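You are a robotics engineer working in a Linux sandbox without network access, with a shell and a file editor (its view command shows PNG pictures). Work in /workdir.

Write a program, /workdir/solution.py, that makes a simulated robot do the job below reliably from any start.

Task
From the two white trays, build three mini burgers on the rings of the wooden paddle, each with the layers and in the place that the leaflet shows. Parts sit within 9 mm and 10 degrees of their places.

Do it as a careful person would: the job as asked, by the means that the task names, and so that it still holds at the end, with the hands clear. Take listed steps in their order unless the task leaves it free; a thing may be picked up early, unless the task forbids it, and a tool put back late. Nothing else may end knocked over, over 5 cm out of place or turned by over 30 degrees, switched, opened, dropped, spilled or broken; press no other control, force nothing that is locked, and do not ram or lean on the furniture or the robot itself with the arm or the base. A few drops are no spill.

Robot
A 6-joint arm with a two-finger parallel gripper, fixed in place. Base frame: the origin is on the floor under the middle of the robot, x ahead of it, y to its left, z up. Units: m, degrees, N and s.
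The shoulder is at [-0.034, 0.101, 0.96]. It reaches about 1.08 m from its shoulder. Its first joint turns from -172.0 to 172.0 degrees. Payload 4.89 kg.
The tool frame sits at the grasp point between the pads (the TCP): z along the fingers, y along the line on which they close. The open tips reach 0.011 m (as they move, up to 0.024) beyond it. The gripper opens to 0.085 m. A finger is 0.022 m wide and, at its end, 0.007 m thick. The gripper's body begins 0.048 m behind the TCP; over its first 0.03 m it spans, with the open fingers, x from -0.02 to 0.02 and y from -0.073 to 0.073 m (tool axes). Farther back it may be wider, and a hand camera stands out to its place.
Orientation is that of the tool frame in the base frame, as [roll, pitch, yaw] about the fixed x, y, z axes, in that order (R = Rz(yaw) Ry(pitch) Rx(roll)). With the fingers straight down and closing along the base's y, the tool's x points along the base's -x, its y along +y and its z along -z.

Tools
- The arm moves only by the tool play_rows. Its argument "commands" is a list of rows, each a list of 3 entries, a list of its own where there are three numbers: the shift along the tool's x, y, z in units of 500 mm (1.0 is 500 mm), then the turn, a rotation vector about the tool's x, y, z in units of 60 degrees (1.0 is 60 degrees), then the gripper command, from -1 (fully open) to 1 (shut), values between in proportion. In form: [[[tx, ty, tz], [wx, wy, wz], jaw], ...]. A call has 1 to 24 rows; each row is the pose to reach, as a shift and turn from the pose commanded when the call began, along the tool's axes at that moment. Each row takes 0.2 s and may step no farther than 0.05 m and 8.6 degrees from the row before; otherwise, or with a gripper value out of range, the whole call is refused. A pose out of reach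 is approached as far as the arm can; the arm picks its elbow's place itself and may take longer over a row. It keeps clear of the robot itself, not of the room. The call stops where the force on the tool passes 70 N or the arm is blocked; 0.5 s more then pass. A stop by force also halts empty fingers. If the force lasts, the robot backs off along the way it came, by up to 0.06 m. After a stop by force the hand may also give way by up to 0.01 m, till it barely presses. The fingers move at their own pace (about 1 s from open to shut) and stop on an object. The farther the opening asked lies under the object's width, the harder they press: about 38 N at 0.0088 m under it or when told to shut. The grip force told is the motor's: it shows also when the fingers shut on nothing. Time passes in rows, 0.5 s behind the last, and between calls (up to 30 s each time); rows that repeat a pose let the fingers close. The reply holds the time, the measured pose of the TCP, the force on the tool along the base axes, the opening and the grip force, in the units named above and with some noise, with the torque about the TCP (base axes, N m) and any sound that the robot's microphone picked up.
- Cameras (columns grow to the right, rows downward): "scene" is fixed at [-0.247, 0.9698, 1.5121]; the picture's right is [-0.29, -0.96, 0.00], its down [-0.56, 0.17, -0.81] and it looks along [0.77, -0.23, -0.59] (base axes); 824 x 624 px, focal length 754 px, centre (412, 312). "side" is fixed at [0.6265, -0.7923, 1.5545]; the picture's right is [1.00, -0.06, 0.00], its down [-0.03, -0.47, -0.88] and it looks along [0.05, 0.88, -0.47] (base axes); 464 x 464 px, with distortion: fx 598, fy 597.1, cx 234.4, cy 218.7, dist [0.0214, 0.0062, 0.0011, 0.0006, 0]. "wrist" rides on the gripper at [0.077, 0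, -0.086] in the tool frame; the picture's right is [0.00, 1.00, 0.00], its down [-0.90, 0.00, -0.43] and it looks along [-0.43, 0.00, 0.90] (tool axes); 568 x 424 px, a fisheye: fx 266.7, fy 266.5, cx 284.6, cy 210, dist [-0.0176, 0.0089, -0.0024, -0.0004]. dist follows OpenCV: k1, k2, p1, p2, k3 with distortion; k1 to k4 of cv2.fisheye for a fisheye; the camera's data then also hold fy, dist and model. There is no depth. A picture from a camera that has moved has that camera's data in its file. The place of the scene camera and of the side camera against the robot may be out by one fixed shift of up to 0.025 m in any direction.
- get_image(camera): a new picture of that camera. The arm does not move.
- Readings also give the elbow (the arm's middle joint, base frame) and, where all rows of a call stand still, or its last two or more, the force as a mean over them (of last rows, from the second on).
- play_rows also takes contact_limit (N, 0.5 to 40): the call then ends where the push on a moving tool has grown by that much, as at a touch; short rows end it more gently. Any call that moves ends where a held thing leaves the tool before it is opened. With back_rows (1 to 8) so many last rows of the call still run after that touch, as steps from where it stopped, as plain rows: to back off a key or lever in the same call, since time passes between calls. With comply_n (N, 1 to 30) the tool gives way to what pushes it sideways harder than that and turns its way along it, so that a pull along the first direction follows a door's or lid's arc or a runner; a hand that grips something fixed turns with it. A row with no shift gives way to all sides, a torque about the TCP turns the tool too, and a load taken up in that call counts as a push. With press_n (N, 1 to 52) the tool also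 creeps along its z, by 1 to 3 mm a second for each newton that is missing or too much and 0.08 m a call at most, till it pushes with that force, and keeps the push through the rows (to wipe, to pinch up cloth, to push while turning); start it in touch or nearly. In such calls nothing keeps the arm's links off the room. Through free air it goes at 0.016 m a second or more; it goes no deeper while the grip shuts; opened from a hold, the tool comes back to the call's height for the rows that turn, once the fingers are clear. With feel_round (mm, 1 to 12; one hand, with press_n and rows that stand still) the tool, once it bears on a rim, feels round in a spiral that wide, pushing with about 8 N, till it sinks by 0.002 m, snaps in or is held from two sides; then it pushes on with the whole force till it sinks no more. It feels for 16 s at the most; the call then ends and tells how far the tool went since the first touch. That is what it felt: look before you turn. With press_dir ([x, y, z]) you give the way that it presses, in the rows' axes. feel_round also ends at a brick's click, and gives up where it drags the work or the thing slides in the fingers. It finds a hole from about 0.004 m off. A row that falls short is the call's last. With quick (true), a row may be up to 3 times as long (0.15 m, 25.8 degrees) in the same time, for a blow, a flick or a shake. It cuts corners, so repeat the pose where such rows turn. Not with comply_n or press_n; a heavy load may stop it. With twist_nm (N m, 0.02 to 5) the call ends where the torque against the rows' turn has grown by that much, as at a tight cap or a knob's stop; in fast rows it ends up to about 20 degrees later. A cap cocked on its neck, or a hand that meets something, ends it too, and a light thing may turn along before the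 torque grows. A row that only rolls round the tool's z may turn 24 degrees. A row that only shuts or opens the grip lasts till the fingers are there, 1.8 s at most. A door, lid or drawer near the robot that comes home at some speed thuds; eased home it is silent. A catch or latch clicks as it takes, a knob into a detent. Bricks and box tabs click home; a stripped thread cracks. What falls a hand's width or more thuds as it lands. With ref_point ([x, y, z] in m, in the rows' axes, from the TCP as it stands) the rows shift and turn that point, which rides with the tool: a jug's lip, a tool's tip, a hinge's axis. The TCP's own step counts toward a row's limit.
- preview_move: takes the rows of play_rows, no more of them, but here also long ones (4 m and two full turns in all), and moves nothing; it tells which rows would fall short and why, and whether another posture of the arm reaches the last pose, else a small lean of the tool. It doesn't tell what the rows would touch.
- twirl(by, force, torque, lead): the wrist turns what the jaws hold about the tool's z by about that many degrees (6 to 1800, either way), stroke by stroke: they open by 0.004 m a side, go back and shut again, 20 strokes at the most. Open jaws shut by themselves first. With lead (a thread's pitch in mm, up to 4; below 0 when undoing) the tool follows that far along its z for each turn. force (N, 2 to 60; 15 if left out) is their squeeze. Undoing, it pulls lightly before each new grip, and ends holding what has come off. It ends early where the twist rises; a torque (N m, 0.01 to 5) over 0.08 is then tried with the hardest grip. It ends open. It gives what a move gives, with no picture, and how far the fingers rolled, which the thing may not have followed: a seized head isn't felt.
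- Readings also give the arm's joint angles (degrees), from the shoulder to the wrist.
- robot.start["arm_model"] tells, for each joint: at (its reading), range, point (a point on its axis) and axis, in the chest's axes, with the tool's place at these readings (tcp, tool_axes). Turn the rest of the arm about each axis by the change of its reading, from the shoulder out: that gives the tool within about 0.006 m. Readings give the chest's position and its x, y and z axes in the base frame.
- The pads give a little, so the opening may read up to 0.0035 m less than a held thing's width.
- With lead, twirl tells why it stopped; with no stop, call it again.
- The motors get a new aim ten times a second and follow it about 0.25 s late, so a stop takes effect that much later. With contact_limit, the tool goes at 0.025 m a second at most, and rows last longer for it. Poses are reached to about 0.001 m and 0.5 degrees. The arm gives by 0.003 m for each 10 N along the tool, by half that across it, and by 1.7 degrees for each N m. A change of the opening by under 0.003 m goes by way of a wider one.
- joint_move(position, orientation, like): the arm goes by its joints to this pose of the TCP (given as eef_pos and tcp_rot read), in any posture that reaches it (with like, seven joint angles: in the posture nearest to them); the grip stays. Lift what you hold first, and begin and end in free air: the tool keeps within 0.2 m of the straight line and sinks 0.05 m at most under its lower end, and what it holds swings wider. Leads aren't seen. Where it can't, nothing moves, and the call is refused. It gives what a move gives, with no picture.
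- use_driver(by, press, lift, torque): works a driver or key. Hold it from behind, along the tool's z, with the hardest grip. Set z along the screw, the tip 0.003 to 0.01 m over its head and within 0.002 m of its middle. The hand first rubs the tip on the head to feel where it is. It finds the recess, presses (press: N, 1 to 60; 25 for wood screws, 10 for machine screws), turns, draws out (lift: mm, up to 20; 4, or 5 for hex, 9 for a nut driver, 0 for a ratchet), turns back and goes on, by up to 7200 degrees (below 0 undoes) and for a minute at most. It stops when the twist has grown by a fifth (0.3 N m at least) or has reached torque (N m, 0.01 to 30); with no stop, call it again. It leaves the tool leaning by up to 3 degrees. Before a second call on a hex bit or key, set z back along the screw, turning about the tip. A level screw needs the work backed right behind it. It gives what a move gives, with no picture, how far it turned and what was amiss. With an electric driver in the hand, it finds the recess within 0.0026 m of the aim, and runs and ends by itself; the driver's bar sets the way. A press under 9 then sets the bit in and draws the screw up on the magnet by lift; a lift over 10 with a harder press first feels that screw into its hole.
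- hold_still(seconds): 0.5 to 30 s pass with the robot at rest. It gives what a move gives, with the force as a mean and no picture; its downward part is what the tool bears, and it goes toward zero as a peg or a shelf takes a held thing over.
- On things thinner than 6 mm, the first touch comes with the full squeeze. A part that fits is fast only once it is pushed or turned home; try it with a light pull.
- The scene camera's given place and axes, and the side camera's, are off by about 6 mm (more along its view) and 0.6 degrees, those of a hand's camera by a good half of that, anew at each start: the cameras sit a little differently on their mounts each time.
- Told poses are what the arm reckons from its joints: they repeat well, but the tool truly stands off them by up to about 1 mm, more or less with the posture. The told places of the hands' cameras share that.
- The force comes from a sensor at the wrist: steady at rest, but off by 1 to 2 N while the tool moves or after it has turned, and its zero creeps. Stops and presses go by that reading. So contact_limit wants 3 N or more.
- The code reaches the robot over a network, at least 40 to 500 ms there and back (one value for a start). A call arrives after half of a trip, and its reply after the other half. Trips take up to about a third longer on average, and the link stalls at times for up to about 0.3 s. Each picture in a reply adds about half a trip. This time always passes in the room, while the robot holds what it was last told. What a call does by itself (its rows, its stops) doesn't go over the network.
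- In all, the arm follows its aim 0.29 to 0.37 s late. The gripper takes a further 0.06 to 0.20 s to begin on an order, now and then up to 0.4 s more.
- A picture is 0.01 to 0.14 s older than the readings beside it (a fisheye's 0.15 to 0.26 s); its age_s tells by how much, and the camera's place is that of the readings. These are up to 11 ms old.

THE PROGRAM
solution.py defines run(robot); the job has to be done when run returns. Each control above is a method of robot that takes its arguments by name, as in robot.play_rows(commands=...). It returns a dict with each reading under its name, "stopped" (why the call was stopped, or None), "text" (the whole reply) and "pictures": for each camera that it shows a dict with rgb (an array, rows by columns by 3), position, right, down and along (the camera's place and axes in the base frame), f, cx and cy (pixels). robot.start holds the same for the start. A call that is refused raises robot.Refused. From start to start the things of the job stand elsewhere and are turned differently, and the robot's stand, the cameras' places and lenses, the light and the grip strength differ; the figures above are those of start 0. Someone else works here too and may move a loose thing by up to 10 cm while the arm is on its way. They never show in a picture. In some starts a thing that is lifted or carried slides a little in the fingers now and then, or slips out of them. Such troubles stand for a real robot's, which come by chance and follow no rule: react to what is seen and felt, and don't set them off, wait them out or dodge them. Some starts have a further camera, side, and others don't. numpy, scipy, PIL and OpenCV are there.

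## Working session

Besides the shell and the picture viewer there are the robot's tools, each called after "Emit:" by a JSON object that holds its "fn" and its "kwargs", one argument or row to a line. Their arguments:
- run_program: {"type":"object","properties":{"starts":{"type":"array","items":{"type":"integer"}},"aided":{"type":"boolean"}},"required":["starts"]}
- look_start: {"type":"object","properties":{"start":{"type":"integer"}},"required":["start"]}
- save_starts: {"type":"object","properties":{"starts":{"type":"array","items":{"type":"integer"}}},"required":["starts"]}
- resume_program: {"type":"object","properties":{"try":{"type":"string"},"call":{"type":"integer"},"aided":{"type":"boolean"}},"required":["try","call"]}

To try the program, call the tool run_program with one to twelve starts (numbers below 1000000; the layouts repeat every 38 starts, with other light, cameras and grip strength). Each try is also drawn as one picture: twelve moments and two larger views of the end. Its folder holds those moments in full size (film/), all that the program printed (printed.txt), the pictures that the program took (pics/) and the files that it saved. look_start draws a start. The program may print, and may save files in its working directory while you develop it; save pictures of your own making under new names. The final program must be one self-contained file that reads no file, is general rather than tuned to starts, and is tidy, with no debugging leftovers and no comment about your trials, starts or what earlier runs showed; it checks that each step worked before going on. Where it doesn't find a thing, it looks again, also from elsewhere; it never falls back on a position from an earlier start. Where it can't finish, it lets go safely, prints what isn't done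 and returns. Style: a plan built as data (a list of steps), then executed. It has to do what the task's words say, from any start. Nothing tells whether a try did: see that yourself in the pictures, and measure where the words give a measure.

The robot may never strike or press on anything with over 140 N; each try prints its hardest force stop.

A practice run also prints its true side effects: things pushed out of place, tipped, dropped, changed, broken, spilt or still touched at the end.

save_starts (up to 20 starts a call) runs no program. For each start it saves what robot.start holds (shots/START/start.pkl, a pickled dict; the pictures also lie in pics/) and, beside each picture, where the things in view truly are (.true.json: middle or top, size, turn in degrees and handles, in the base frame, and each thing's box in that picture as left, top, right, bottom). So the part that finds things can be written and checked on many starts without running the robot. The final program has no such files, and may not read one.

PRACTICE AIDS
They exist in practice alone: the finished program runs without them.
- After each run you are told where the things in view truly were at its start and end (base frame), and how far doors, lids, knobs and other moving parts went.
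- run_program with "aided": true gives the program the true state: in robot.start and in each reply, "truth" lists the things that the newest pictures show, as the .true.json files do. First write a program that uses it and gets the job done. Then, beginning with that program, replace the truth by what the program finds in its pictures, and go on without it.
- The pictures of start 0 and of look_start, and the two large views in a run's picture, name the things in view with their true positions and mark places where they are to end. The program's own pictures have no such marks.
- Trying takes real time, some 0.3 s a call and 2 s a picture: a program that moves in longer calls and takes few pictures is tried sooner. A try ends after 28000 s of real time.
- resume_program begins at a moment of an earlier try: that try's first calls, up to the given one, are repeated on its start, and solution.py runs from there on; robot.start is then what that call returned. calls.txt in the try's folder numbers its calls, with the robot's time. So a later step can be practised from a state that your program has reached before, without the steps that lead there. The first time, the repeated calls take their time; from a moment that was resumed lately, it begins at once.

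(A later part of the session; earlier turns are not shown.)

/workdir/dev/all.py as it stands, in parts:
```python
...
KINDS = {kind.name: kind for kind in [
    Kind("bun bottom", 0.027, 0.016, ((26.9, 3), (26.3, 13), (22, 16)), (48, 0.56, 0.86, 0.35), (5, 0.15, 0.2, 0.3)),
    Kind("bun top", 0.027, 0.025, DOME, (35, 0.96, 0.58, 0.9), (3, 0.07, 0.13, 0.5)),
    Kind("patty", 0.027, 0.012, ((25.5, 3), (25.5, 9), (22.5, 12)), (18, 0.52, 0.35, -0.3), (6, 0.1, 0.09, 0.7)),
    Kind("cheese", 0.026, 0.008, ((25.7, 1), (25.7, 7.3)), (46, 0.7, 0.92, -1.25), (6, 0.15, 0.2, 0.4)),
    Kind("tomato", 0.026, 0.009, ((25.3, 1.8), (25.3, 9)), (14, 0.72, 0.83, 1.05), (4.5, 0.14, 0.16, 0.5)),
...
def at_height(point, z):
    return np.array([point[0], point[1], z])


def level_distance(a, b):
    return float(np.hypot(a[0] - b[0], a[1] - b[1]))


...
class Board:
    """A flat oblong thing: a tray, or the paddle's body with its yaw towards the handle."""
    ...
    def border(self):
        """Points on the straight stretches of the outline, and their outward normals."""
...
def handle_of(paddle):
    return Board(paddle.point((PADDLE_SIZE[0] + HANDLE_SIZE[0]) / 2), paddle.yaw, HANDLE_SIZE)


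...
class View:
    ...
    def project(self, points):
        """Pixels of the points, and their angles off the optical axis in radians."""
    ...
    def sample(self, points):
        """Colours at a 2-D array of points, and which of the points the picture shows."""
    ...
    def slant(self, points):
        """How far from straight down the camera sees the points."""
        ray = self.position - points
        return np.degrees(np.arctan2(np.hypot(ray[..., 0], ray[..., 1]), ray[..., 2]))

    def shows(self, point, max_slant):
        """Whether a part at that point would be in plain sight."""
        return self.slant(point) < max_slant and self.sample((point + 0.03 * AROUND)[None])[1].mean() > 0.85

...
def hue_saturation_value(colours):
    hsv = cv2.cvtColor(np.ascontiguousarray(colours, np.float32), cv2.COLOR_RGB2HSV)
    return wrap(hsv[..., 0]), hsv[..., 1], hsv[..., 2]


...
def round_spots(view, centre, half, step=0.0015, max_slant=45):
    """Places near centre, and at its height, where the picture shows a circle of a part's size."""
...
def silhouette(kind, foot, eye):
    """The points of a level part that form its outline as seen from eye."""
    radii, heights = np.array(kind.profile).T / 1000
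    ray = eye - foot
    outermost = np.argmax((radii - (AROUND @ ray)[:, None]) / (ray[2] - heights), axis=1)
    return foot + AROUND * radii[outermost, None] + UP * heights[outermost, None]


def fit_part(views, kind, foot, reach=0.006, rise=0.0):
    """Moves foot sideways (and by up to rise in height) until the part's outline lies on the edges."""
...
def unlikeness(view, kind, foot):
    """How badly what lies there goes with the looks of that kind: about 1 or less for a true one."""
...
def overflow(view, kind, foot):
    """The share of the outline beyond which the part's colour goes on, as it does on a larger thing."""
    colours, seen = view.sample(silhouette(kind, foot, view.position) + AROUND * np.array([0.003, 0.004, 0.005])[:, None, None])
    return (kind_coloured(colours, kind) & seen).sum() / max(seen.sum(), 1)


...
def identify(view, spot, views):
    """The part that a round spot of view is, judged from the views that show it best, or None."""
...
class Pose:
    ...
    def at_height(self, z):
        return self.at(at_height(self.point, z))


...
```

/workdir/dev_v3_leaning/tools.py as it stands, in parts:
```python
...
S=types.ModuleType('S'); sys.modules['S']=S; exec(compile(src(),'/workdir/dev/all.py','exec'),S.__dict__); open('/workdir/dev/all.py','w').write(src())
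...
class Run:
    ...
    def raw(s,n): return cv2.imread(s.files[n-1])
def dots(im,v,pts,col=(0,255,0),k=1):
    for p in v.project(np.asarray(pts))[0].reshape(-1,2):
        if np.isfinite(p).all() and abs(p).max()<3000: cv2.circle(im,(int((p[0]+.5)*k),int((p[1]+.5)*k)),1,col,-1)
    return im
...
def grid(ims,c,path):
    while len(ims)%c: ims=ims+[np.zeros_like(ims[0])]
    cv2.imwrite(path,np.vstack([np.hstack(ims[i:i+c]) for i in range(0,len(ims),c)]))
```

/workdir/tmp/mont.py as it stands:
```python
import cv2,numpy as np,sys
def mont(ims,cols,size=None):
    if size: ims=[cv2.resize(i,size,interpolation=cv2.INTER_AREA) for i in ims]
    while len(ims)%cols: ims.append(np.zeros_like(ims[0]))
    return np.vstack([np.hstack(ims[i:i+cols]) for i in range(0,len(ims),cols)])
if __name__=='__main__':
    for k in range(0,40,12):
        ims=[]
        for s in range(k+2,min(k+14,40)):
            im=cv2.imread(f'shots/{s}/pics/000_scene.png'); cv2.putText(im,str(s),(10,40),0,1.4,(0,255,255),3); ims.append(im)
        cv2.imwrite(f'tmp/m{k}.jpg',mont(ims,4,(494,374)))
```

```bash
cd /workdir && sed -n 290,530p dev/p5_job.py
```

```text
        """Checks the paddle, and the stacks that no stray part covers."""
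        view = self.view_paddle()
        for ring, stack in enumerate(self.table.stacks):
            if stack and not any(part.perched and part.overlaps(stack[-1]) for part in self.table.strays()):
                self.check_stack(view, ring)

    def refresh(self, view, part):
        """Updates a part and what lies round it from a close picture; False if the part is gone."""
        table = self.table
        if not follow(view, part, 0.014):
            return False
        for other in table.loose:
            if other is not part and view.shows(other.foot, 40):
                follow(view, other, 0.008)
        table.glimpsed = [other for other in find_parts([view], known=table.parts()) if not other.overlaps(part)]
        return True

    # Handling

    def rate_grip(self, pose, part):
        """Rewards room for the fingers; counts against leaning, turning, little slack and a camera jutting out behind."""
        room = self.table.room(pose, part)
        behind = (pose.tcp + pose.axes @ CAMERA_IN_HAND - part.foot) @ heading(self.arm.bearing(self.table.paddle.centre))
        return (3000 * min(room, 0.002) + 500 * min(room, 0.012) - 0.15 * pose.lean - 0.01 * self.arm.turn_to(pose)
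                - 1500 * (WIDE_SLACK - pose.slack) - 300 * max(behind - 0.035, 0))

    def grips(self, foot, leans):
        """The poses within reach at that place; a leaning hand points away from the robot."""
        arm = self.arm
        poses = [Pose(foot, yaw, lean) for lean in leans for yaw in np.arange(0, 360, 5.0)
                 if lean == 0 or abs(wrap(yaw - arm.bearing(foot))) < 100]
        return [pose for pose in poses if arm.can_reach(pose) and arm.can_reach(pose.at(foot + UP * HOVER))]

    def choose_grip(self, part, blocked):
        """The best grip on the part, away from the yaws at which the fingers have met something."""
        poses = [replace(pose, slack=slack) for pose in self.grips(part.foot, (0, 15, 24, 32, 40, 48))
                 for slack in (WIDE_SLACK, TIGHT_SLACK)]
        if not poses:
            raise Setback(f"a {part.kind.name} lies out of reach")
        return max(poses, key=lambda pose: self.rate_grip(pose, part)
                   - 30 * sum(abs(wrap(2 * (pose.yaw - yaw))) < 50 for yaw in blocked))

    def choose_part(self, step):
        """The nearest loose part of the step's kind, among those that have given the least trouble."""
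        table = self.table
        if not any(part.kind is step.kind for part in table.loose):
            self.survey()
        parts = [part for part in table.loose if part.kind is step.kind]
        if not parts:
            raise Setback(f"no {step.kind.name} is to be seen",
                          [board.point(along) for board in (table.paddle, *table.trays) for along in (-0.09, 0.09)])
        return min(parts, key=lambda part: (table.tries(part), part.perched,
                                            level_distance(part.foot, table.stack_top(step.ring))))

    def line_up(self, part, blocked):
        """Brings the open fingers over the part and returns the grip, as a fresh picture has it."""
        grip = self.choose_grip(part, blocked)
        for _ in range(3):
            self.arm.gap_order = 2 * (part.kind.radius + grip.slack)
            self.go_over(grip.at(part.foot + UP * HOVER))
            if not self.refresh(self.look(), part):
                self.table.loose.remove(part)
                raise Setback(f"the {part.kind.name} is not where it was", [part.foot])
            hovering, grip = grip, self.choose_grip(part, blocked)
            if abs(wrap(grip.yaw - hovering.yaw)) <= 5 and (grip.lean, grip.slack) == (hovering.lean, hovering.slack):
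                return grip
        return hovering.at(part.foot)

    def pick(self, part):
        """Feels for the surface beside the part, grips it just above that and checks its width."""
        arm, table, width, blocked = self.arm, self.table, 2 * part.kind.radius, []
        table.tried_grips.append(part.foot)
        for allowance in (0.0025, 0.0025, 0.0045, 0.0065):
            grip = self.line_up(part, blocked)
            blocked.append(grip.yaw)
            when_open, when_shut = tips_lower(arm.hand.gap, grip.lean), tips_lower(width, grip.lean) + TIP_CLEARANCE
            if part.perched:
                touched = arm.feel_down(grip.at(part.foot + UP * when_shut), 0.0)
            else:
                raised = min(part.foot[2] - table.ground(part.foot), 0.008)
                touched = arm.feel_down(grip.at(part.foot + UP * when_open), 0.008 + max(raised, 0.0))
            surface = arm.pose.point[2] - when_open if touched else part.foot[2]
            if surface > part.foot[2] + allowance:
                continue
            arm.travel(grip.at_height(surface + when_shut))
            arm.set_gap(width - SQUEEZE)
            if -0.0035 < arm.hand.gap - width < 0.001:
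                table.loose.remove(part)
                table.vacated += [] if part.astray else [part.foot]
                self.load, self.grip = part, grip
                return
            print(f"The fingers shut to {1000 * arm.hand.gap:.0f} mm at the {part.kind.name}.")
            arm.set_gap(width + 2 * grip.slack)
        raise Setback(f"the fingers find no hold on the {part.kind.name}", [part.foot])

    def holding(self):
        return self.arm.hand.gap > 2 * self.load.kind.radius - SQUEEZE + 0.0015

    def check_hold(self):
        if not self.holding():
            raise Setback(f"the {self.load.kind.name} has left the fingers")

    def carry(self, goal):
        """Lifts the load and takes it over goal, in front of other stacks rather than over them."""
        table, paddle, now = self.table, self.table.paddle, self.arm.pose
        z = max(table.clear_height(), goal.point[2] + 0.02, now.point[2])
        front = 0.08 * np.sign((self.arm.pivot - paddle.centre) @ heading(paddle.yaw + 90))
        start, end = ((pose.point - paddle.centre) @ heading(paddle.yaw) for pose in (now, goal))
        turn = self.arm.unwound_yaw(goal) - self.arm.unwound_yaw(now)
        passed = [along for along, stack in zip(RINGS_ALONG, table.stacks)
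                  if stack and min(start, end) + 0.04 < along < max(start, end) - 0.04]
        detour = [Pose(paddle.point(along, front), now.yaw + turn * (along - start) / (end - start), goal.lean)
                  for along in sorted(passed, key=lambda along: abs(along - start))]
        self.arm.travel(*(pose.at_height(z) for pose in (now, *detour, goal)), pace=0.7)
        self.check_hold()

    def set_down(self, goal, overshoot):
        """Lowers the load's foot to goal's point; returns how far over that it touched, or None."""
        goal = goal.at(goal.point + UP * (tips_lower(2 * self.load.kind.radius, goal.lean) + TIP_CLEARANCE))
        touched = self.arm.feel_down(goal, overshoot)
        self.check_hold()
        return self.arm.pose.point[2] - goal.point[2] if touched else None

    def let_go(self):
        self.arm.set_gap(2 * (self.load.kind.radius + WIDE_SLACK))
        self.load = None
        self.arm.travel(self.arm.pose.at(self.arm.pose.point + UP * 0.04), pace=0.5)

    def seat(self, goal):
        """Lowers the load on a stack that should end at goal."""
        height = self.set_down(goal, 0.006)
        if height is None or not -0.004 < height < 0.0075:
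            raise Setback(f"the {self.load.kind.name} did not meet its stack at the expected height", [goal.point])

    def place(self, step):
        """Sets the load down on its stack by touch, centres it if it has slid in the fingers, and lets go."""
        arm, table, kind = self.arm, self.table, self.load.kind
        top = table.stack_top(step.ring)
        goal = max(self.along_paddle(Pose(top, 0.0, self.grip.lean)), key=lambda pose: min(table.room(pose, Part(kind, top)), 0.002))
        self.carry(goal)
        if step not in self.doubted_steps:
            if not confirm_paddle(self.look(), table.paddle, [*table.stacked(), Part(kind, arm.pose.point)], 0.003):
                self.doubted_steps.add(step)
                raise Setback("the paddle does not show where it was")
        self.seat(goal)
        slide = slide_in_fingers(self.look(), kind, at_height(arm.pose.point, top[2]), heading(goal.yaw))
        if abs(slide) > AIM:
            goal = goal.at(top - 0.8 * slide * heading(goal.yaw))
            arm.travel(*(pose.at_height(arm.pose.point[2] + 0.004) for pose in (arm.pose, goal)))
            self.seat(goal)
        table.stacks[step.ring].append(Part(kind, top))
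        self.let_go()

    def free_hand(self):
        """Sets a load down on a free spot, or notes where to look for it if it has left the fingers."""
        if self.load is None:
            return
        arm, table, kind = self.arm, self.table, self.load.kind
        arm.set_gap(arm.gap_order)
        if not self.holding():
            self.unclear_spots += [arm.pose.point, self.grip.point, (arm.pose.point + self.grip.point) / 2]
            self.let_go()
            return
        spots = sorted(table.free_spots(), key=lambda spot: level_distance(spot, arm.pose.point))[:6]
        poses = [pose for spot in spots for pose in self.grips(spot, [self.grip.lean]) if not pose.lean or arm.turn_to(pose) < 120]
        goal = max(poses, key=lambda pose: self.rate_grip(pose, Part(kind, pose.point)), default=self.grip)
        self.carry(goal)
        self.set_down(goal, 0.015)
        table.add(Part(kind, goal.point))
        self.let_go()

    # The plan

    def perform(self, step):
        self.free_hand()
        self.pick(self.choose_part(step))
        self.place(step)
        self.inspect()

    def tidy_up(self):
        """Empties the hand, looks for what is missing, takes a stray part to a free spot and checks the stacks."""
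        self.free_hand()
        while self.unclear_spots:
            self.search_near(self.unclear_spots.pop(0))
            if not self.table.missing():
                self.unclear_spots.clear()
        for part in self.table.strays()[:1]:
            self.pick(part)
            self.free_hand()
        self.inspect()

    def attempt(self, action, *arguments):
        """Runs an action and tells whether it went as planned."""
        try:
            action(*arguments)
        except (Setback, self.robot.Refused) as setback:
            print(f"Setback: {setback}.")
            self.unclear_spots += getattr(setback, "spots", [])
            return False
        return True

    def open_steps(self, plan):
        return [step for step in plan if len(self.table.stacks[step.ring]) <= step.layer]

    def execute(self, plan):
        """Works on the first open step until none is left; a ring whose step keeps failing is given up."""
        if not any(self.attempt(self.calibrate) for _ in range(TRIES_PER_STEP)):
            return
        tries = Counter()
        while True:
            stuck = {step.ring for step in self.open_steps(plan) if tries[step] >= TRIES_PER_STEP}
            step = next((step for step in self.open_steps(plan) if step.ring not in stuck), None)
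            if step is None:
                return
            tries[step] += 1
            in_order = self.attempt(self.perform, step)
            for _ in range(TIDYING_ROUNDS):
                if in_order and not self.table.strays():
                    break
                in_order = self.attempt(self.tidy_up)

    def withdraw(self):
        if not self.attempt(self.free_hand) and self.load:
            self.arm.feel_down(self.arm.pose.at_height(TABLE_Z), 0.0)
            self.let_go()
        self.arm.gap_order = FULL_GAP
        bearing = self.arm.bearing(self.arm.pose.point)
        self.go_over(Pose(at_height(self.arm.pivot + 0.55 * heading(bearing), HIGH_LOOK_Z), bearing + 180))


def run(robot):
    plan, cook = make_plan(), Cook(robot)
    cook.execute(plan)
    cook.attempt(cook.withdraw)
    left = cook.open_steps(plan)
    print("Not done: " + "; ".join(map(str, left)) + "." if left else "All three burgers are built.")
```

```bash
cd /workdir && ls runs/011_start40; for s in 40 25 65 30 51; do echo "== $s"; cat runs/011_start$s/printed.txt; done; grep -n "confirm_paddle.*False" runs/011_start*/trace.txt; grep -h "confirm_paddle.*by=place" runs/011_start*/trace.txt | sed 's/.*fit=//' | awk '{print $1}' | sort -n | head -12 | tr '\n' ' '; grep -n "survey" runs/011_start51/trace.txt | cut -c1-200
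```

```text
calls.txt
film
film.png
pics
printed.txt
solution.py
trace.txt
views.pkl
== 40
Setback: the paddle does not show where it was.
All three burgers are built.
== 25
Setback: the move ended early (stopped in row 8: the held thing left the tool; the commanded pose is now the measured one).
All three burgers are built.
== 65
Setback: the move ended early (stopped in row 22: the held thing left the tool; the commanded pose is now the measured one).
All three burgers are built.
== 30
The fingers shut to 48 mm at the bun bottom.
Setback: the bun bottom is not where it was.
Setback: the move ended early (stopped in row 1: the held thing left the tool; the commanded pose is now the measured one).
All three burgers are built.
== 51
All three burgers are built.
runs/011_start40/trace.txt:351: 625.2   confirm_paddle V87 False B([0.538, 0.5475, 0.816],-46.8) d=2.7 fit=0.21 wood=1.00 by=place
0.21 0.61 0.62 0.62 0.63 0.64 0.64 0.64 0.65 0.65 0.65 0.65 7:  24.1 > survey []
14: 107.3 < survey [<bun top [0.4181, 0.5834, 0.8]>, <tomato [0.9575, 0.2371, 0.8]>, <tomato [0.531, 0.455, 0.8]>, <bun top [0.4614, 0.7522, 0.804]>, <cheese [0.6171, 0.3978, 0.8]>, <patty [0.1894, 0.
289: 555.5 > survey []
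292: 598.0 < survey [<bun top [0.4182, 0.5834, 0.8]>, <bun top [0.3671, 0.6569, 0.804]>, <bun top [0.4618, 0.7518, 0.804]>, <cucumber [0.4879, 0.5308, 0.8]>][B([0.7916, 0.3258, 0.809],-44.9), B([0.353
```

View /workdir/runs/011_start30/film.png

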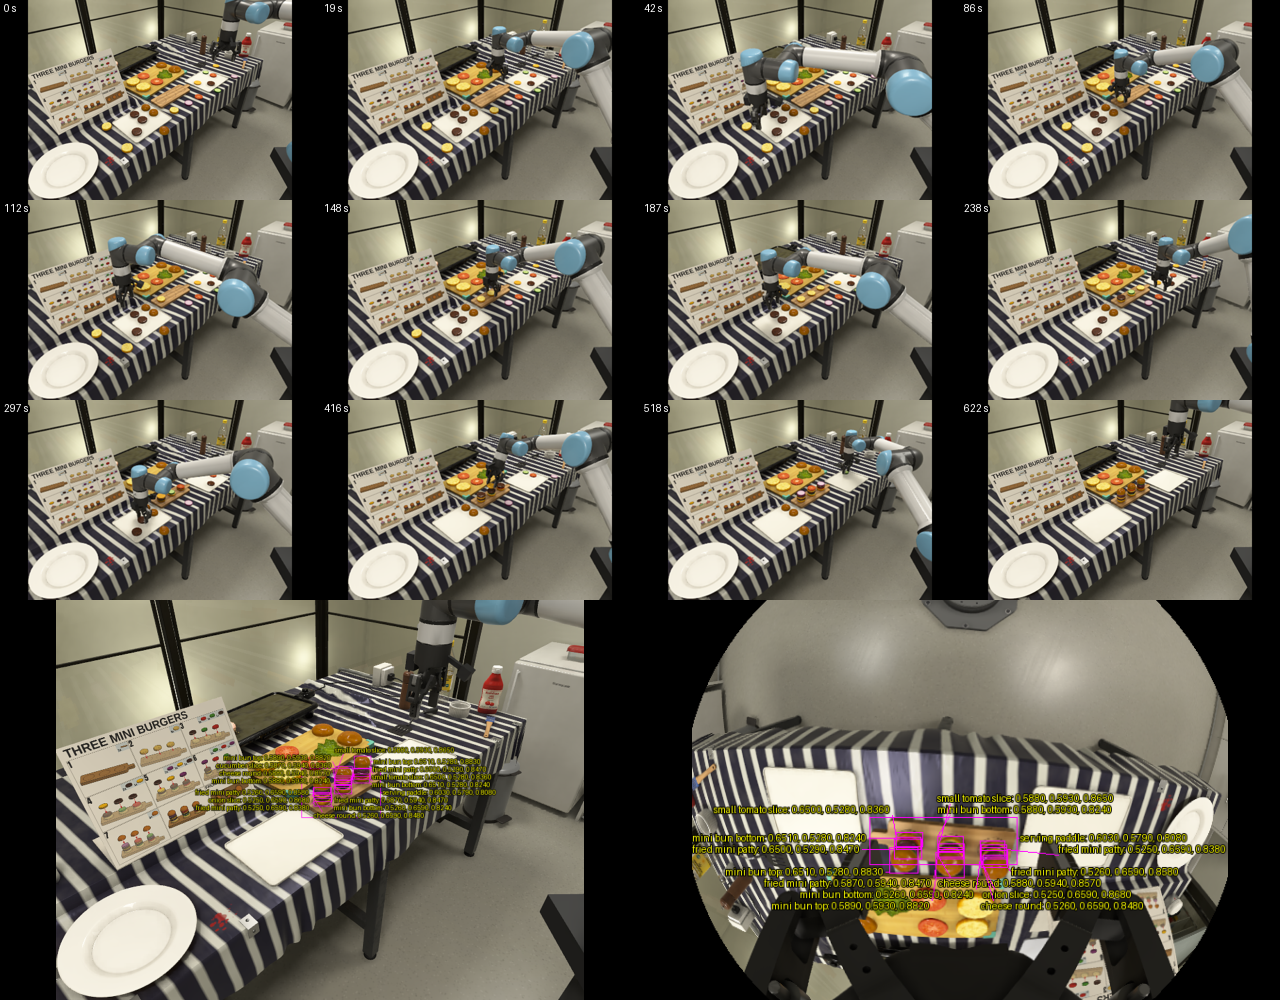

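```bash
cd /workdir && sed -n 340,365p runs/011_start40/trace.txt | cut -c1-230; echo; sed -n 7,15p runs/011_start51/trace.txt | cut -c1-900; echo; sed -n 286,293p runs/011_start51/trace.txt | cut -c1-400; echo; sed -n 15,48p runs/011_start30/trace.txt | cut -c1-230
```

```text
 605.0   confirm [V85, cucumber, [0.6003, 0.4813, 0.862], 0.012] -> [0.6004, 0.4821, 0.862] d=0.8 fit=0.76 unl=0.2 rival=16.4 cheese by=check_stack
 605.0 > perform [, bun top as layer 6 on ring 3]
 605.0 > free_hand []
 605.0 > pick [, <bun top [0.3306, 0.6106, 0.804]>]
 605.0   choose_grip [, <bun top [0.3306, 0.6106, 0.804]>, []] -> P([0.3306, 0.6106, 0.804],10,40) room=1.3
 610.2   confirm [V86, bun top, [0.3306, 0.6106, 0.804], 0.014] -> [0.3308, 0.6102, 0.804] d=0.5 fit=0.80 unl=0.2 rival=6.0 bun bottom by=refresh
 610.2   find_parts [[V86]] -> [] 
 610.2   choose_grip [, <bun top [0.3308, 0.6102, 0.804]>, []] -> P([0.3308, 0.6102, 0.804],10,40) room=1.2
 616.0   feel_down [, P([0.3308, 0.6102, 0.8017],10,40), 0.008] -> True dz=-0.1 dxy=0.4 gap=0.0643 F=[0.3, 0.4, 0.9]
 619.8   set_gap [, 0.0475] -> None 0.0537 16.9
 619.8 > place [, bun top as layer 6 on ring 3]
 625.2   confirm_paddle V87 False B([0.538, 0.5475, 0.816],-46.8) d=2.7 fit=0.21 wood=1.00 by=place
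 625.2 !! perform Setback('the paddle does not show where it was')
 625.2 > tidy_up []
 625.2 > free_hand []
 627.6   set_gap [, 0.0475] -> None 0.0537 16.7
 637.2   feel_down [, P([0.4863, 0.3978, 0.8007],315,40), 0.015] -> True dz=0.2 dxy=0.9 gap=0.0537 F=[0.3, 0.2, 0.5]
 639.4   set_gap [, 0.064] -> None 0.0643 0.0
 641.4 > inspect []
 644.5   confirm_paddle V88 True B([0.5408, 0.5467, 0.816],-47.5) d=0.4 fit=0.66 wood=1.00 by=view_paddle
 644.5   confirm [V88, bun top, [0.4791, 0.6142, 0.873], 0.012] -> [0.4809, 0.6127, 0.873] d=2.3 fit=0.69 unl=0.5 rival=6.8 tomato by=check_stack
 644.5   confirm [V88, bun top, [0.5398, 0.5478, 0.87], 0.012] -> [0.5402, 0.5471, 0.87] d=0.8 fit=0.69 unl=0.2 rival=4.7 bun bottom by=check_stack
 644.5   confirm [V88, cucumber, [0.6006, 0.4814, 0.862], 0.012] -> [0.6007, 0.4822, 0.862] d=0.8 fit=0.75 unl=0.2 rival=16.5 cheese by=check_stack
 644.5 > perform [, bun top as layer 6 on ring 3]
 644.5 > free_hand []
 644.5 > pick [, <bun top [0.4863, 0.3978, 0.8]>]

  24.1 > survey []
  44.5   find_parts [[V6, V7, V8, V9, V10]] -> [<tomato [0.531, 0.4553, 0.8]>, <bun top [0.4187, 0.5816, 0.7977]>, <cucumber [0.4885, 0.5303, 0.8007]>, <patty [0.4017, 0.8112, 0.8033]>, <patty [0.3545, 0.7637, 0.8037]>, <patty [0.1898, 0.8405, 0.7998]>, <bun top [0.367, 0.6592, 0.8014]>, <bun top [0.4636, 0.7546, 0.7956]>, <cheese [0.6178, 0.3976, 0.8002]>, <patty [0.793, 0.3257, 0.8018]>, <bun bottom [0.1629, 0.7602, 0.8015]>, <tomato [0.9586, 0.237, 0.7977]>, <bun bottom [0.2521, 0.913, 0.8037]>, <bun bottom [0.2936, 0.8243, 0.8053]>, <cheese [0.8412, 0.3743, 0.7985]>, <onion [0.7293, 0.2793, 0.8044]>] 
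  70.9   find_parts [[V6, V7, V8, V9, V10, V11, V12, V13, V14, V15, V16, V17, V18]] -> [<tomato [0.531, 0.455, 0.7995]>, <patty [0.4012, 0.8119, 0.8042]>, <patty [0.3538, 0.7644, 0.8047]>, <patty [0.7924, 0.3261, 0.8039]>, <bun top [0.4181, 0.5834, 0.7985]>, <bun top [0.4614, 0.7522, 0.7999]>, <cucumber [0.8413, 0.2531, 0.8039]>, <onion [0.7302, 0.4091, 0.8032]>, <patty [0.1894, 0.8408, 0.8008]>, <bun top [0.3676, 0.6574, 0.8009]>, <bun bottom [0.1627, 0.7604, 0.8026]>, <cheese [0.6171, 0.3978, 0.8005]>, <tomato [0.9582, 0.237, 0.7986]>, <bun bottom [0.2514, 0.9139, 0.8032]>, <bun bottom [0.2933, 0.8247, 0.8044]>, <cheese [0.8397, 0.3738, 0.802]>, <onion [0.7295, 0.2798, 0.8039]>] 
  70.9   fit_tray [[V6, V7, V8, V9, V10, V11, V12, V13, V14, V15, V16, V17, V18], B([0.7918, 0.3248, 0.809],-45.0)] -> B([0.7916, 0.3258, 0.809],-44.9) 
  70.9   fit_tray [[V6, V7, V8, V9, V10, V11, V12, V13, V14, V15, V16, V17, V18], B([0.3518, 0.7648, 0.809],-45.0)] -> B([0.3531, 0.7647, 0.809],-44.9) 
 107.3   find_parts [[V6, V7, V8, V9, V10, V11, V12, V13, V14, V15, V16, V17, V18, V19, V20, V21, V22, V23, V24, V25, V26, V27]] -> [<tomato [0.531, 0.455, 0.7995]>, <patty [0.4012, 0.8119, 0.8042]>, <patty [0.3538, 0.7644, 0.8047]>, <patty [0.7924, 0.3261, 0.8039]>, <bun top [0.4181, 0.5834, 0.7985]>, <bun top [0.4614, 0.7522, 0.7999]>, <cucumber [0.8413, 0.2531, 0.8039]>, <onion [0.7302, 0.4091, 0.8032]>, <patty [0.1894, 0.8408, 0.8008]>, <bun top [0.3676, 0.6574, 0.8009]>, <bun bottom [0.1627, 0.7605, 0.8022]>, <tomato [0.9575, 0.2371, 0.7993]>, <cheese [0.6171, 0.3978, 0.8005]>, <bun bottom [0.2512, 0.9135, 0.8033]>, <bun bottom [0.2931, 0.8244, 0.8049]>, <cheese [0.8397, 0.3738, 0.802]>, <onion [0.7295, 0.2798, 0.8039]>] 
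 107.3   find_parts [[V6, V7, V8, V9, V10, V11, V12, V13, V14, V15, V16, V17, V18, V19, V20, V21, V22, V23, V24, V25, V26, V27]] -> [<tomato [0.531, 0.455, 0.7995]>, <patty [0.4012, 0.8119, 0.8042]>, <patty [0.3538, 0.7644, 0.8047]>, <patty [0.7924, 0.3261, 0.8039]>, <bun top [0.4181, 0.5834, 0.7985]>, <bun top [0.4614, 0.7522, 0.7999]>, <cucumber [0.8413, 0.2531, 0.8039]>, <onion [0.7302, 0.4091, 0.8032]>, <patty [0.1894, 0.8408, 0.8008]>, <bun top [0.3676, 0.6574, 0.8009]>, <bun bottom [0.1627, 0.7605, 0.8022]>, <tomato [0.9575, 0.2371, 0.7993]>, <cheese [0.6171, 0.3978, 0.8005]>, <bun bottom [0.2512, 0.9135, 0.8033]>, <bun bottom [0.2931, 0.8244, 0.8049]>, <cheese [0.8397, 0.3738, 0.802]>, <onion [0.7295, 0.2798, 0.8039]>] 
 107.3 < survey [<bun top [0.4181, 0.5834, 0.8]>, <tomato [0.9575, 0.2371, 0.8]>, <tomato [0.531, 0.455, 0.8]>, <bun top [0.4614, 0.7522, 0.804]>, <cheese [0.6171, 0.3978, 0.8]>, <patty [0.1894, 0.8408, 0.8]>, <bun top [0.3676, 0.6574, 0.804]>, <cheese [0.8397, 0.3738, 0.804]>, <bun bottom [0.1627, 0.7605, 0.8]>, <onion [0.7302, 0.4091, 0.804]>, <bun bottom [0.2512, 0.9135, 0.8]>, <patty [0.7924, 0.3261, 0.804]>, <onion [0.7295, 0.2798, 0.804]>, <cucumber [0.8413, 0.2531, 0.804]>, <patty [0.4012, 0.8119, 0.804]>, <patty [0.3538, 0.7644, 0.804]>, <bun bottom [0.2931, 0.8244, 0.804]>][B([0.7916, 0.3258, 0.809],-44.9), B([0.3531, 0.7647, 0.809],-44.9)][cucumber]
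 107.3 > pick [, <bun bottom [0.2931, 0.8244, 0.804]>]

 555.5   confirm [V83, onion, [0.6424, 0.5185, 0.853], 0.012] -> [0.643, 0.5191, 0.853] d=0.8 fit=0.66 unl=0.4 rival=17.4 patty by=check_stack
 555.5 > perform [, cucumber as layer 5 on ring 3]
 555.5 > free_hand []
 555.5 > survey []
 575.6   find_parts [[V84, V85, V86, V87, V88]] -> [<bun top [0.4189, 0.5838, 0.7966]>, <cucumber [0.4887, 0.5308, 0.7997]>, <bun top [0.3669, 0.6592, 0.8017]>, <bun top [0.4624, 0.7512, 0.7968]>] 
 598.0   find_parts [[V84, V85, V86, V87, V88, V89, V90, V91, V92, V93, V94, V95]] -> [<bun top [0.4182, 0.5834, 0.7974]>, <cucumber [0.4879, 0.5308, 0.8006]>, <bun top [0.3671, 0.6569, 0.7995]>, <bun top [0.4618, 0.7518, 0.8003]>] 
 598.0 < survey [<bun top [0.4182, 0.5834, 0.8]>, <bun top [0.3671, 0.6569, 0.804]>, <bun top [0.4618, 0.7518, 0.804]>, <cucumber [0.4879, 0.5308, 0.8]>][B([0.7916, 0.3258, 0.809],-44.9), B([0.3531, 0.7647, 0.809],-44.9)][]
 598.0 > pick [, <cucumber [0.4879, 0.5308, 0.8]>]

  67.1   confirm [V19, bun bottom, [0.435, 0.5831, 0.8], 0.014] -> [0.4361, 0.5837, 0.8] d=1.2 fit=0.76 unl=0.8 rival=4.2 cucumber by=refresh
  67.1   find_parts [[V19]] -> [] 
  67.1   choose_grip [, <bun bottom [0.4361, 0.5837, 0.8]>, []] -> P([0.4361, 0.5837, 0.8],190,0) room=18.0
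  72.4   feel_down [, P([0.4361, 0.5837, 0.797],190,0), 0.008] -> True dz=-0.2 dxy=0.9 gap=0.0644 F=[0.2, -0.1, 1.1]
  75.6   set_gap [, 0.0475] -> None 0.0536 21.8
  75.6 > place [, bun bottom as layer 1 on ring 1]
  79.3   confirm_paddle V20 True B([0.5877, 0.5923, 0.816],-46.3) d=0.6 fit=0.71 wood=1.00 by=place
  83.5   feel_down [, P([0.5249, 0.6588, 0.8166],134,0), 0.006] -> True dz=-0.4 dxy=0.6 gap=0.0536 F=[0.4, 0.4, 0.8]
  83.5   slide_in_fingers [V21, bun bottom, [0.5255, 0.6589, 0.816], [-0.6913, 0.7226, 0.0]] -> -0.001118 
  85.5   set_gap [, 0.064] -> None 0.0644 0.0
  87.2 > inspect []
  89.5   confirm_paddle V22 True B([0.5879, 0.593, 0.816],-46.3) d=0.4 fit=0.67 wood=1.00 by=view_paddle
  89.5   confirm [V22, bun bottom, [0.5247, 0.6591, 0.816], 0.012] -> [0.5254, 0.658, 0.816] d=1.4 fit=0.59 unl=0.2 rival=4.3 cheese by=check_stack
  89.5 > perform [, bun bottom as layer 1 on ring 2]
  89.5 > free_hand []
  89.5 > pick [, <bun bottom [0.3043, 0.947, 0.8]>]
  89.5   choose_grip [, <bun bottom [0.3043, 0.947, 0.8]>, []] -> P([0.3043, 0.947, 0.8],115,24) room=17.5
  93.7   confirm [V23, bun bottom, [0.3043, 0.947, 0.8], 0.014] -> [0.3033, 0.947, 0.8] d=1.0 fit=0.75 unl=0.1 rival=4.8 cheese by=refresh
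  93.7   find_parts [[V23]] -> [] 
  93.7   choose_grip [, <bun bottom [0.3033, 0.947, 0.8]>, []] -> P([0.3033, 0.947, 0.8],115,24) room=17.9
  98.5   feel_down [, P([0.3033, 0.947, 0.7973],115,24), 0.008] -> True dz=-0.3 dxy=0.4 gap=0.0644 F=[-0.4, 0.1, 0.8]
 101.7   set_gap [, 0.0475] -> None 0.0475 0.1
 103.5   set_gap [, 0.064] -> None 0.0644 0.1
 103.5   choose_grip [, <bun bottom [0.3033, 0.947, 0.8]>, [115]] -> P([0.3033, 0.947, 0.8],90,24) room=8.7
 106.2   confirm [V24, bun bottom, [0.3033, 0.947, 0.8], 0.014] -> None d=20.8 fit=0.18 unl=270.6 rival=10.8 onion by=refresh
 106.2 !! perform Setback('the bun bottom is not where it was')
 106.2 > tidy_up []
 106.2 > free_hand []
 106.2 > search_near [, [0.3033, 0.947, 0.8]]
 117.5   find_parts [[V25, V26, V27], [0.81, 0.832, 0.854]] -> [<bun top [0.4174, 0.6995, 0.7945]>, <bun bottom [0.1572, 0.8206, 0.8014]>, <bun top [0.4669, 0.7487, 0.793]>, <patty [0.2614, 0.7845, 0.8034]>, <patty [0.4009, 0.8097
 117.5 > inspect []
 122.2   confirm_paddle V28 True B([0.5884, 0.5926, 0.816],-46.4) d=0.7 fit=0.66 wood=1.00 by=view_paddle
 122.2   confirm [V28, bun bottom, [0.5253, 0.6589, 0.816], 0.012] -> [0.5254, 0.659, 0.816] d=0.1 fit=0.57 unl=0.7 rival=3.8 cheese by=check_stack
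 122.2 > perform [, bun bottom as layer 1 on ring 2]
```

```bash
cd /workdir && cat dev/show2.py; python3 dev/show2.py runs/011_start40 83 87 2>&1 | tail -2
```

```text
import sys; sys.path.insert(0,'/workdir/dev')
from tools import *
ims=[]
for a in sys.argv[1:]:
    if '_' in a: r=Run(a); nm=a.split('start')[1]
    else: ims.append(label(r.raw(int(a)),f'{nm}:{a}'))
grid(ims,3 if len(ims)!=4 and len(ims)>2 else min(2,len(ims)),'/workdir/tmp/m1.png')
                                               ~~~~^^^^^^^^^^^^^^^^^^^^^^^
FileNotFoundError: [Errno 2] No such file or directory: '/workdir/runs/runs/011_start40/views.pkl'
```

```bash
cd /workdir && cat dev/tools.py && cat > tmp/q1.py <<'E'
import sys; sys.path.insert(0,'/workdir/dev')
from tools import *
r=Run('011_start51')
V=[r.V(n) for n in range(6,19)]
for v,n in zip(V,range(6,19)): v.n=n
k=S.KINDS['cucumber']; f=np.array([0.4879, 0.5308, 0.8])
for v in V:
    if v.shows(f,48):
        ft,fit=S.fit_part([v],k,f)
        sp=[s for s in S.round_spots(v,S.at_height(v.position,.81),v.position[2]-.81) if S.level_distance(s,f)<.02]
        print(v.n,np.round(v.position,3),round(float(v.slant(f))),np.round(ft,4),round(fit,2),round(S.unlikeness(v,k,ft),1),round(S.overflow(v,k,ft),2),sp, [S.identify(v,s,V) and (S.identify(v,s,V)[0],S.identify(v,s,V)[1].kind.name,S.identify(v,s,V)[2]) for s in sp])
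E
python3 tmp/q1.py; python3 dev/show2.py 011_start40 86 87 011_start51 12 13
```

```text
import numpy as np, cv2, json, glob, sys, types, pickle
sys.path.insert(0,'/workdir/tmp')
from mont import mont
def src(): return ''.join(open(f).read() for f in sorted(glob.glob('/workdir/dev/p[0-9]_*.py')))
S=types.ModuleType('S'); sys.modules['S']=S; exec(compile(src(),'/workdir/dev/all.py','exec'),S.__dict__); open('/workdir/dev/all.py','w').write(src())
NAMES={'mini bun bottom':'bun bottom','mini bun top':'bun top','fried mini patty':'patty','cheese round':'cheese','small tomato slice':'tomato','onion slice':'onion','cucumber slice':'cucumber'}
def pic(path):
    path=path.rsplit('.',1)[0] if path.endswith(('.png','.json')) else path
    d=json.load(open(path+'.json')); d['rgb']=cv2.imread(path+'.png')[:,:,::-1].copy(); return d
def view(path,gap=.085,mount=np.zeros(6)):
    d=pic(path); hand=None
    if 'wrist' in path:
        a=np.radians(25.4); C=np.array([[0,1,0],[-np.cos(a),0,-np.sin(a)],[-np.sin(a),0,np.cos(a)]]).T
        R=np.array([d['right'],d['down'],d['along']]).T@C.T
        hand=S.Hand(np.array(d['position'])-R@[.077,0,-.086],R,gap)
    return S.View(d,hand,mount)
def truth(s):
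    th={}
    for f in glob.glob(f'/workdir/shots/{s%38}/pics/*.true.json'):
        for t in json.load(open(f))['things']: th[(t['name'],tuple(t['centre']))]=t
    return list(th.values())
def true_paddle(s):
    t=[t for t in truth(s) if 'paddle' in t['name']][0]
    return S.Board(S.at_height(np.array(t['centre'])-.0205*S.heading(t['yaw']),.816),t['yaw'],S.PADDLE_SIZE)
def u8(c): return np.clip(c[...,::-1]*230,0,255).astype(np.uint8).copy()
np.set_printoptions(precision=4,suppress=True,linewidth=160)
class Run:
    def __init__(s,d):
        s.d='/workdir/runs/'+d; s.meta=pickle.load(open(s.d+'/views.pkl','rb')); s.files=sorted(glob.glob(s.d+'/pics/*wrist.png'),key=lambda f:int(f.split('/')[-1].split('_')[0]))
        if len(s.files)>len(s.meta): s.files=s.files[1:]
    def V(s,n,mount=None):
        p,a,g,l,m=s.meta[n-1][:5]
        v=S.View(pic(s.files[n-1]),S.Hand(p,a,g),m if mount is None else mount); v.n=n; return v
    def raw(s,n): return cv2.imread(s.files[n-1])
def dots(im,v,pts,col=(0,255,0),k=1):
    for p in v.project(np.asarray(pts))[0].reshape(-1,2):
        if np.isfinite(p).all() and abs(p).max()<3000: cv2.circle(im,(int((p[0]+.5)*k),int((p[1]+.5)*k)),1,col,-1)
    return im
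def label(im,t):
    cv2.putText(im,str(t),(5,18),0,.6,(0,0,0),3); cv2.putText(im,str(t),(5,18),0,.6,(0,255,255),1); return im
def grid(ims,c,path):
    while len(ims)%c: ims=ims+[np.zeros_like(ims[0])]
    cv2.imwrite(path,np.vstack([np.hstack(ims[i:i+c]) for i in range(0,len(ims),c)]))
7 [0.676 0.358 1.246] 30 [0.4882 0.5303 0.8   ] 0.53 0.1 0.0 [array([0.4901, 0.5286, 0.81  ])] [None]
8 [0.536 0.529 1.247] 6 [0.4886 0.5299 0.8   ] 0.6 0.2 0.0 [array([0.4906, 0.5293, 0.81  ])] [None]
9 [0.348 0.648 1.246] 22 [0.4887 0.5306 0.8   ] 0.58 0.2 0.0 [array([0.4887, 0.5314, 0.81  ])] [None]
10 [0.135 0.706 1.247] 41 [0.4882 0.5318 0.8   ] 0.5 0.1 0.0 [array([0.4856, 0.5337, 0.81  ])] [None]
14 [0.383 0.522 1.066] 22 [0.4882 0.5313 0.8   ] 0.41 21.9 0.0 [array([0.4863, 0.531 , 0.81  ])] [None]
15 [0.563 0.357 1.065] 36 [0.4879 0.5306 0.8   ] 0.64 0.2 0.0 [array([0.4898, 0.5276, 0.81  ])] [None]
```

View /workdir/tmp/m1.png

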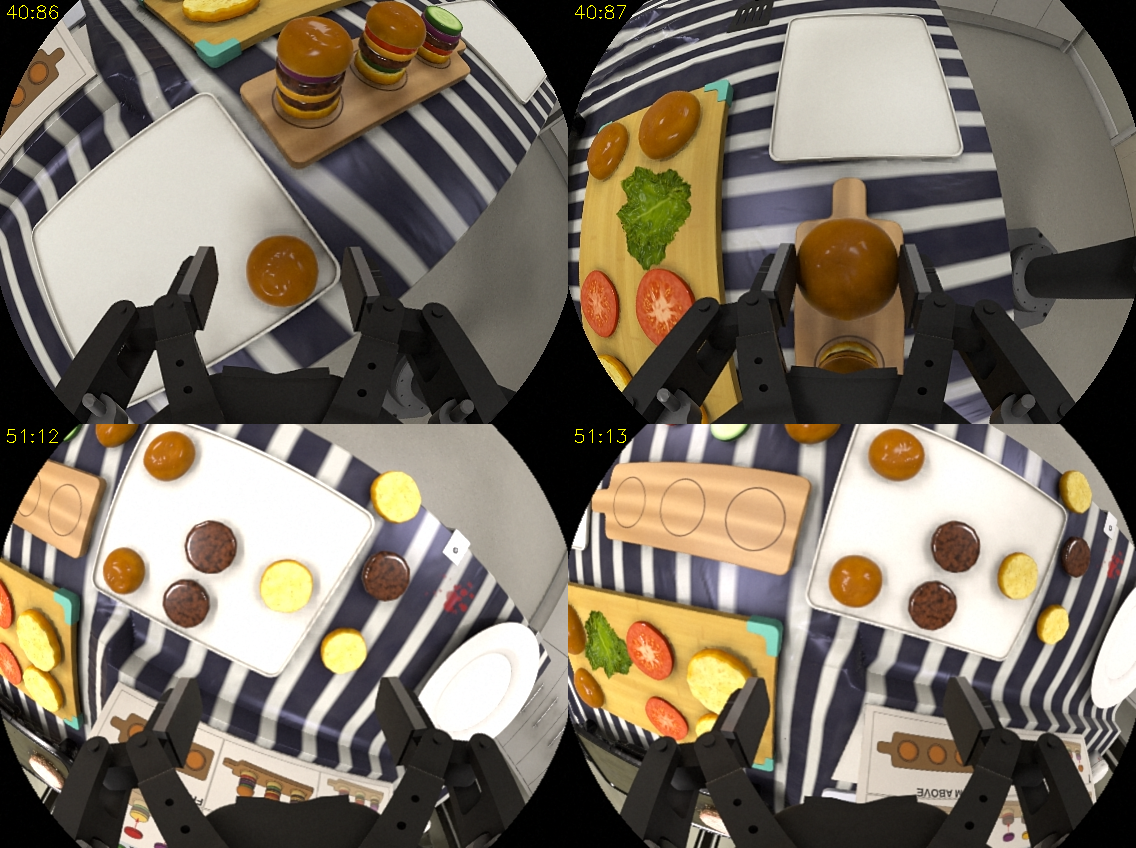

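```bash
cd /workdir && cat > tmp/q2.py <<'E'
import sys; sys.path.insert(0,'/workdir/dev')
from tools import *
r=Run('011_start51')
v=r.V(14); f=np.array([0.4879, 0.5308, 0.8]); k=S.KINDS['cucumber']
p=v.project(f)[0].astype(int); im=r.raw(14)
a=cv2.resize(cv2.getRectSubPix(im,(142,106),tuple(map(float,p))),(568,424),interpolation=cv2.INTER_CUBIC)
r2=Run('011_start40'); v2=r2.V(87); pd=S.Board(np.array([0.5408, 0.5467, 0.816]),-47.5,S.PADDLE_SIZE)
b=dots(r2.raw(87),v2,np.r_[pd.border()[0],S.handle_of(pd).border()[0]])
grid([im,a,b],3,'/workdir/tmp/m1.png')
middle=f+S.UP*.009
rim = middle + (S.silhouette(k, f, v.position) - middle) * np.linspace(0.76, 0.95, 6)[:, None, None]
col,seen=v.sample(rim); L=np.stack(S.hue_saturation_value(col),-1)
st=np.argmax(L[...,1]*(abs(L[...,0]-30)<110),0); print(np.round(L[st,np.arange(72)][::3],2).tolist())
E
python3 tmp/q2.py; grep -n " 62[0-9]\.\| 61[0-9]\." runs/011_start40/calls.txt | cut -c1-200
```

```text
[[180.0, 0.0, 1.0], [179.99000549316406, 0.0, 1.0], [179.97999572753906, 0.0, 1.0], [180.0, 0.0, 1.0], [179.75999450683594, 0.0, 1.0], [179.97999572753906, 0.0, 1.0], [115.30999755859375, 0.09000000357627869, 0.9800000190734863], [106.55000305175781, 0.10999999940395355, 0.9800000190734863], [104.7300033569336, 0.18000000715255737, 0.8799999952316284], [103.06999969482422, 0.2199999988079071, 0.7300000190734863], [103.7699966430664, 0.25, 0.6499999761581421], [102.75, 0.28999999165534973, 0.5600000023841858], [104.70999908447266, 0.28999999165534973, 0.5400000214576721], [105.23999786376953, 0.28999999165534973, 0.5099999904632568], [108.08999633789062, 0.28999999165534973, 0.5400000214576721], [108.19000244140625, 0.2800000011920929, 0.5899999737739563], [115.08000183105469, 0.20999999344348907, 0.699999988079071], [103.69000244140625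, 0.17000000178813934, 0.9800000190734863], [119.51000213623047, 0.11999999731779099, 0.9300000071525574], [134.6199951171875, 0.09000000357627869, 0.949999988079071], [179.99000549316406, 0.0, 1.0], [180.0, 0.0, 1.0], [180.0, 0.0, 1.0], [179.97999572753906, 0.0, 1.0]]
268:268 610.2 s play_rows
269:269 610.5 s get_image
270:270 616.0 s play_rows
271:271 617.6 s play_rows
272:272 619.8 s play_rows
273:273 625.2 s play_rows
274:274 625.6 s get_image
275:275 627.6 s play_rows
```

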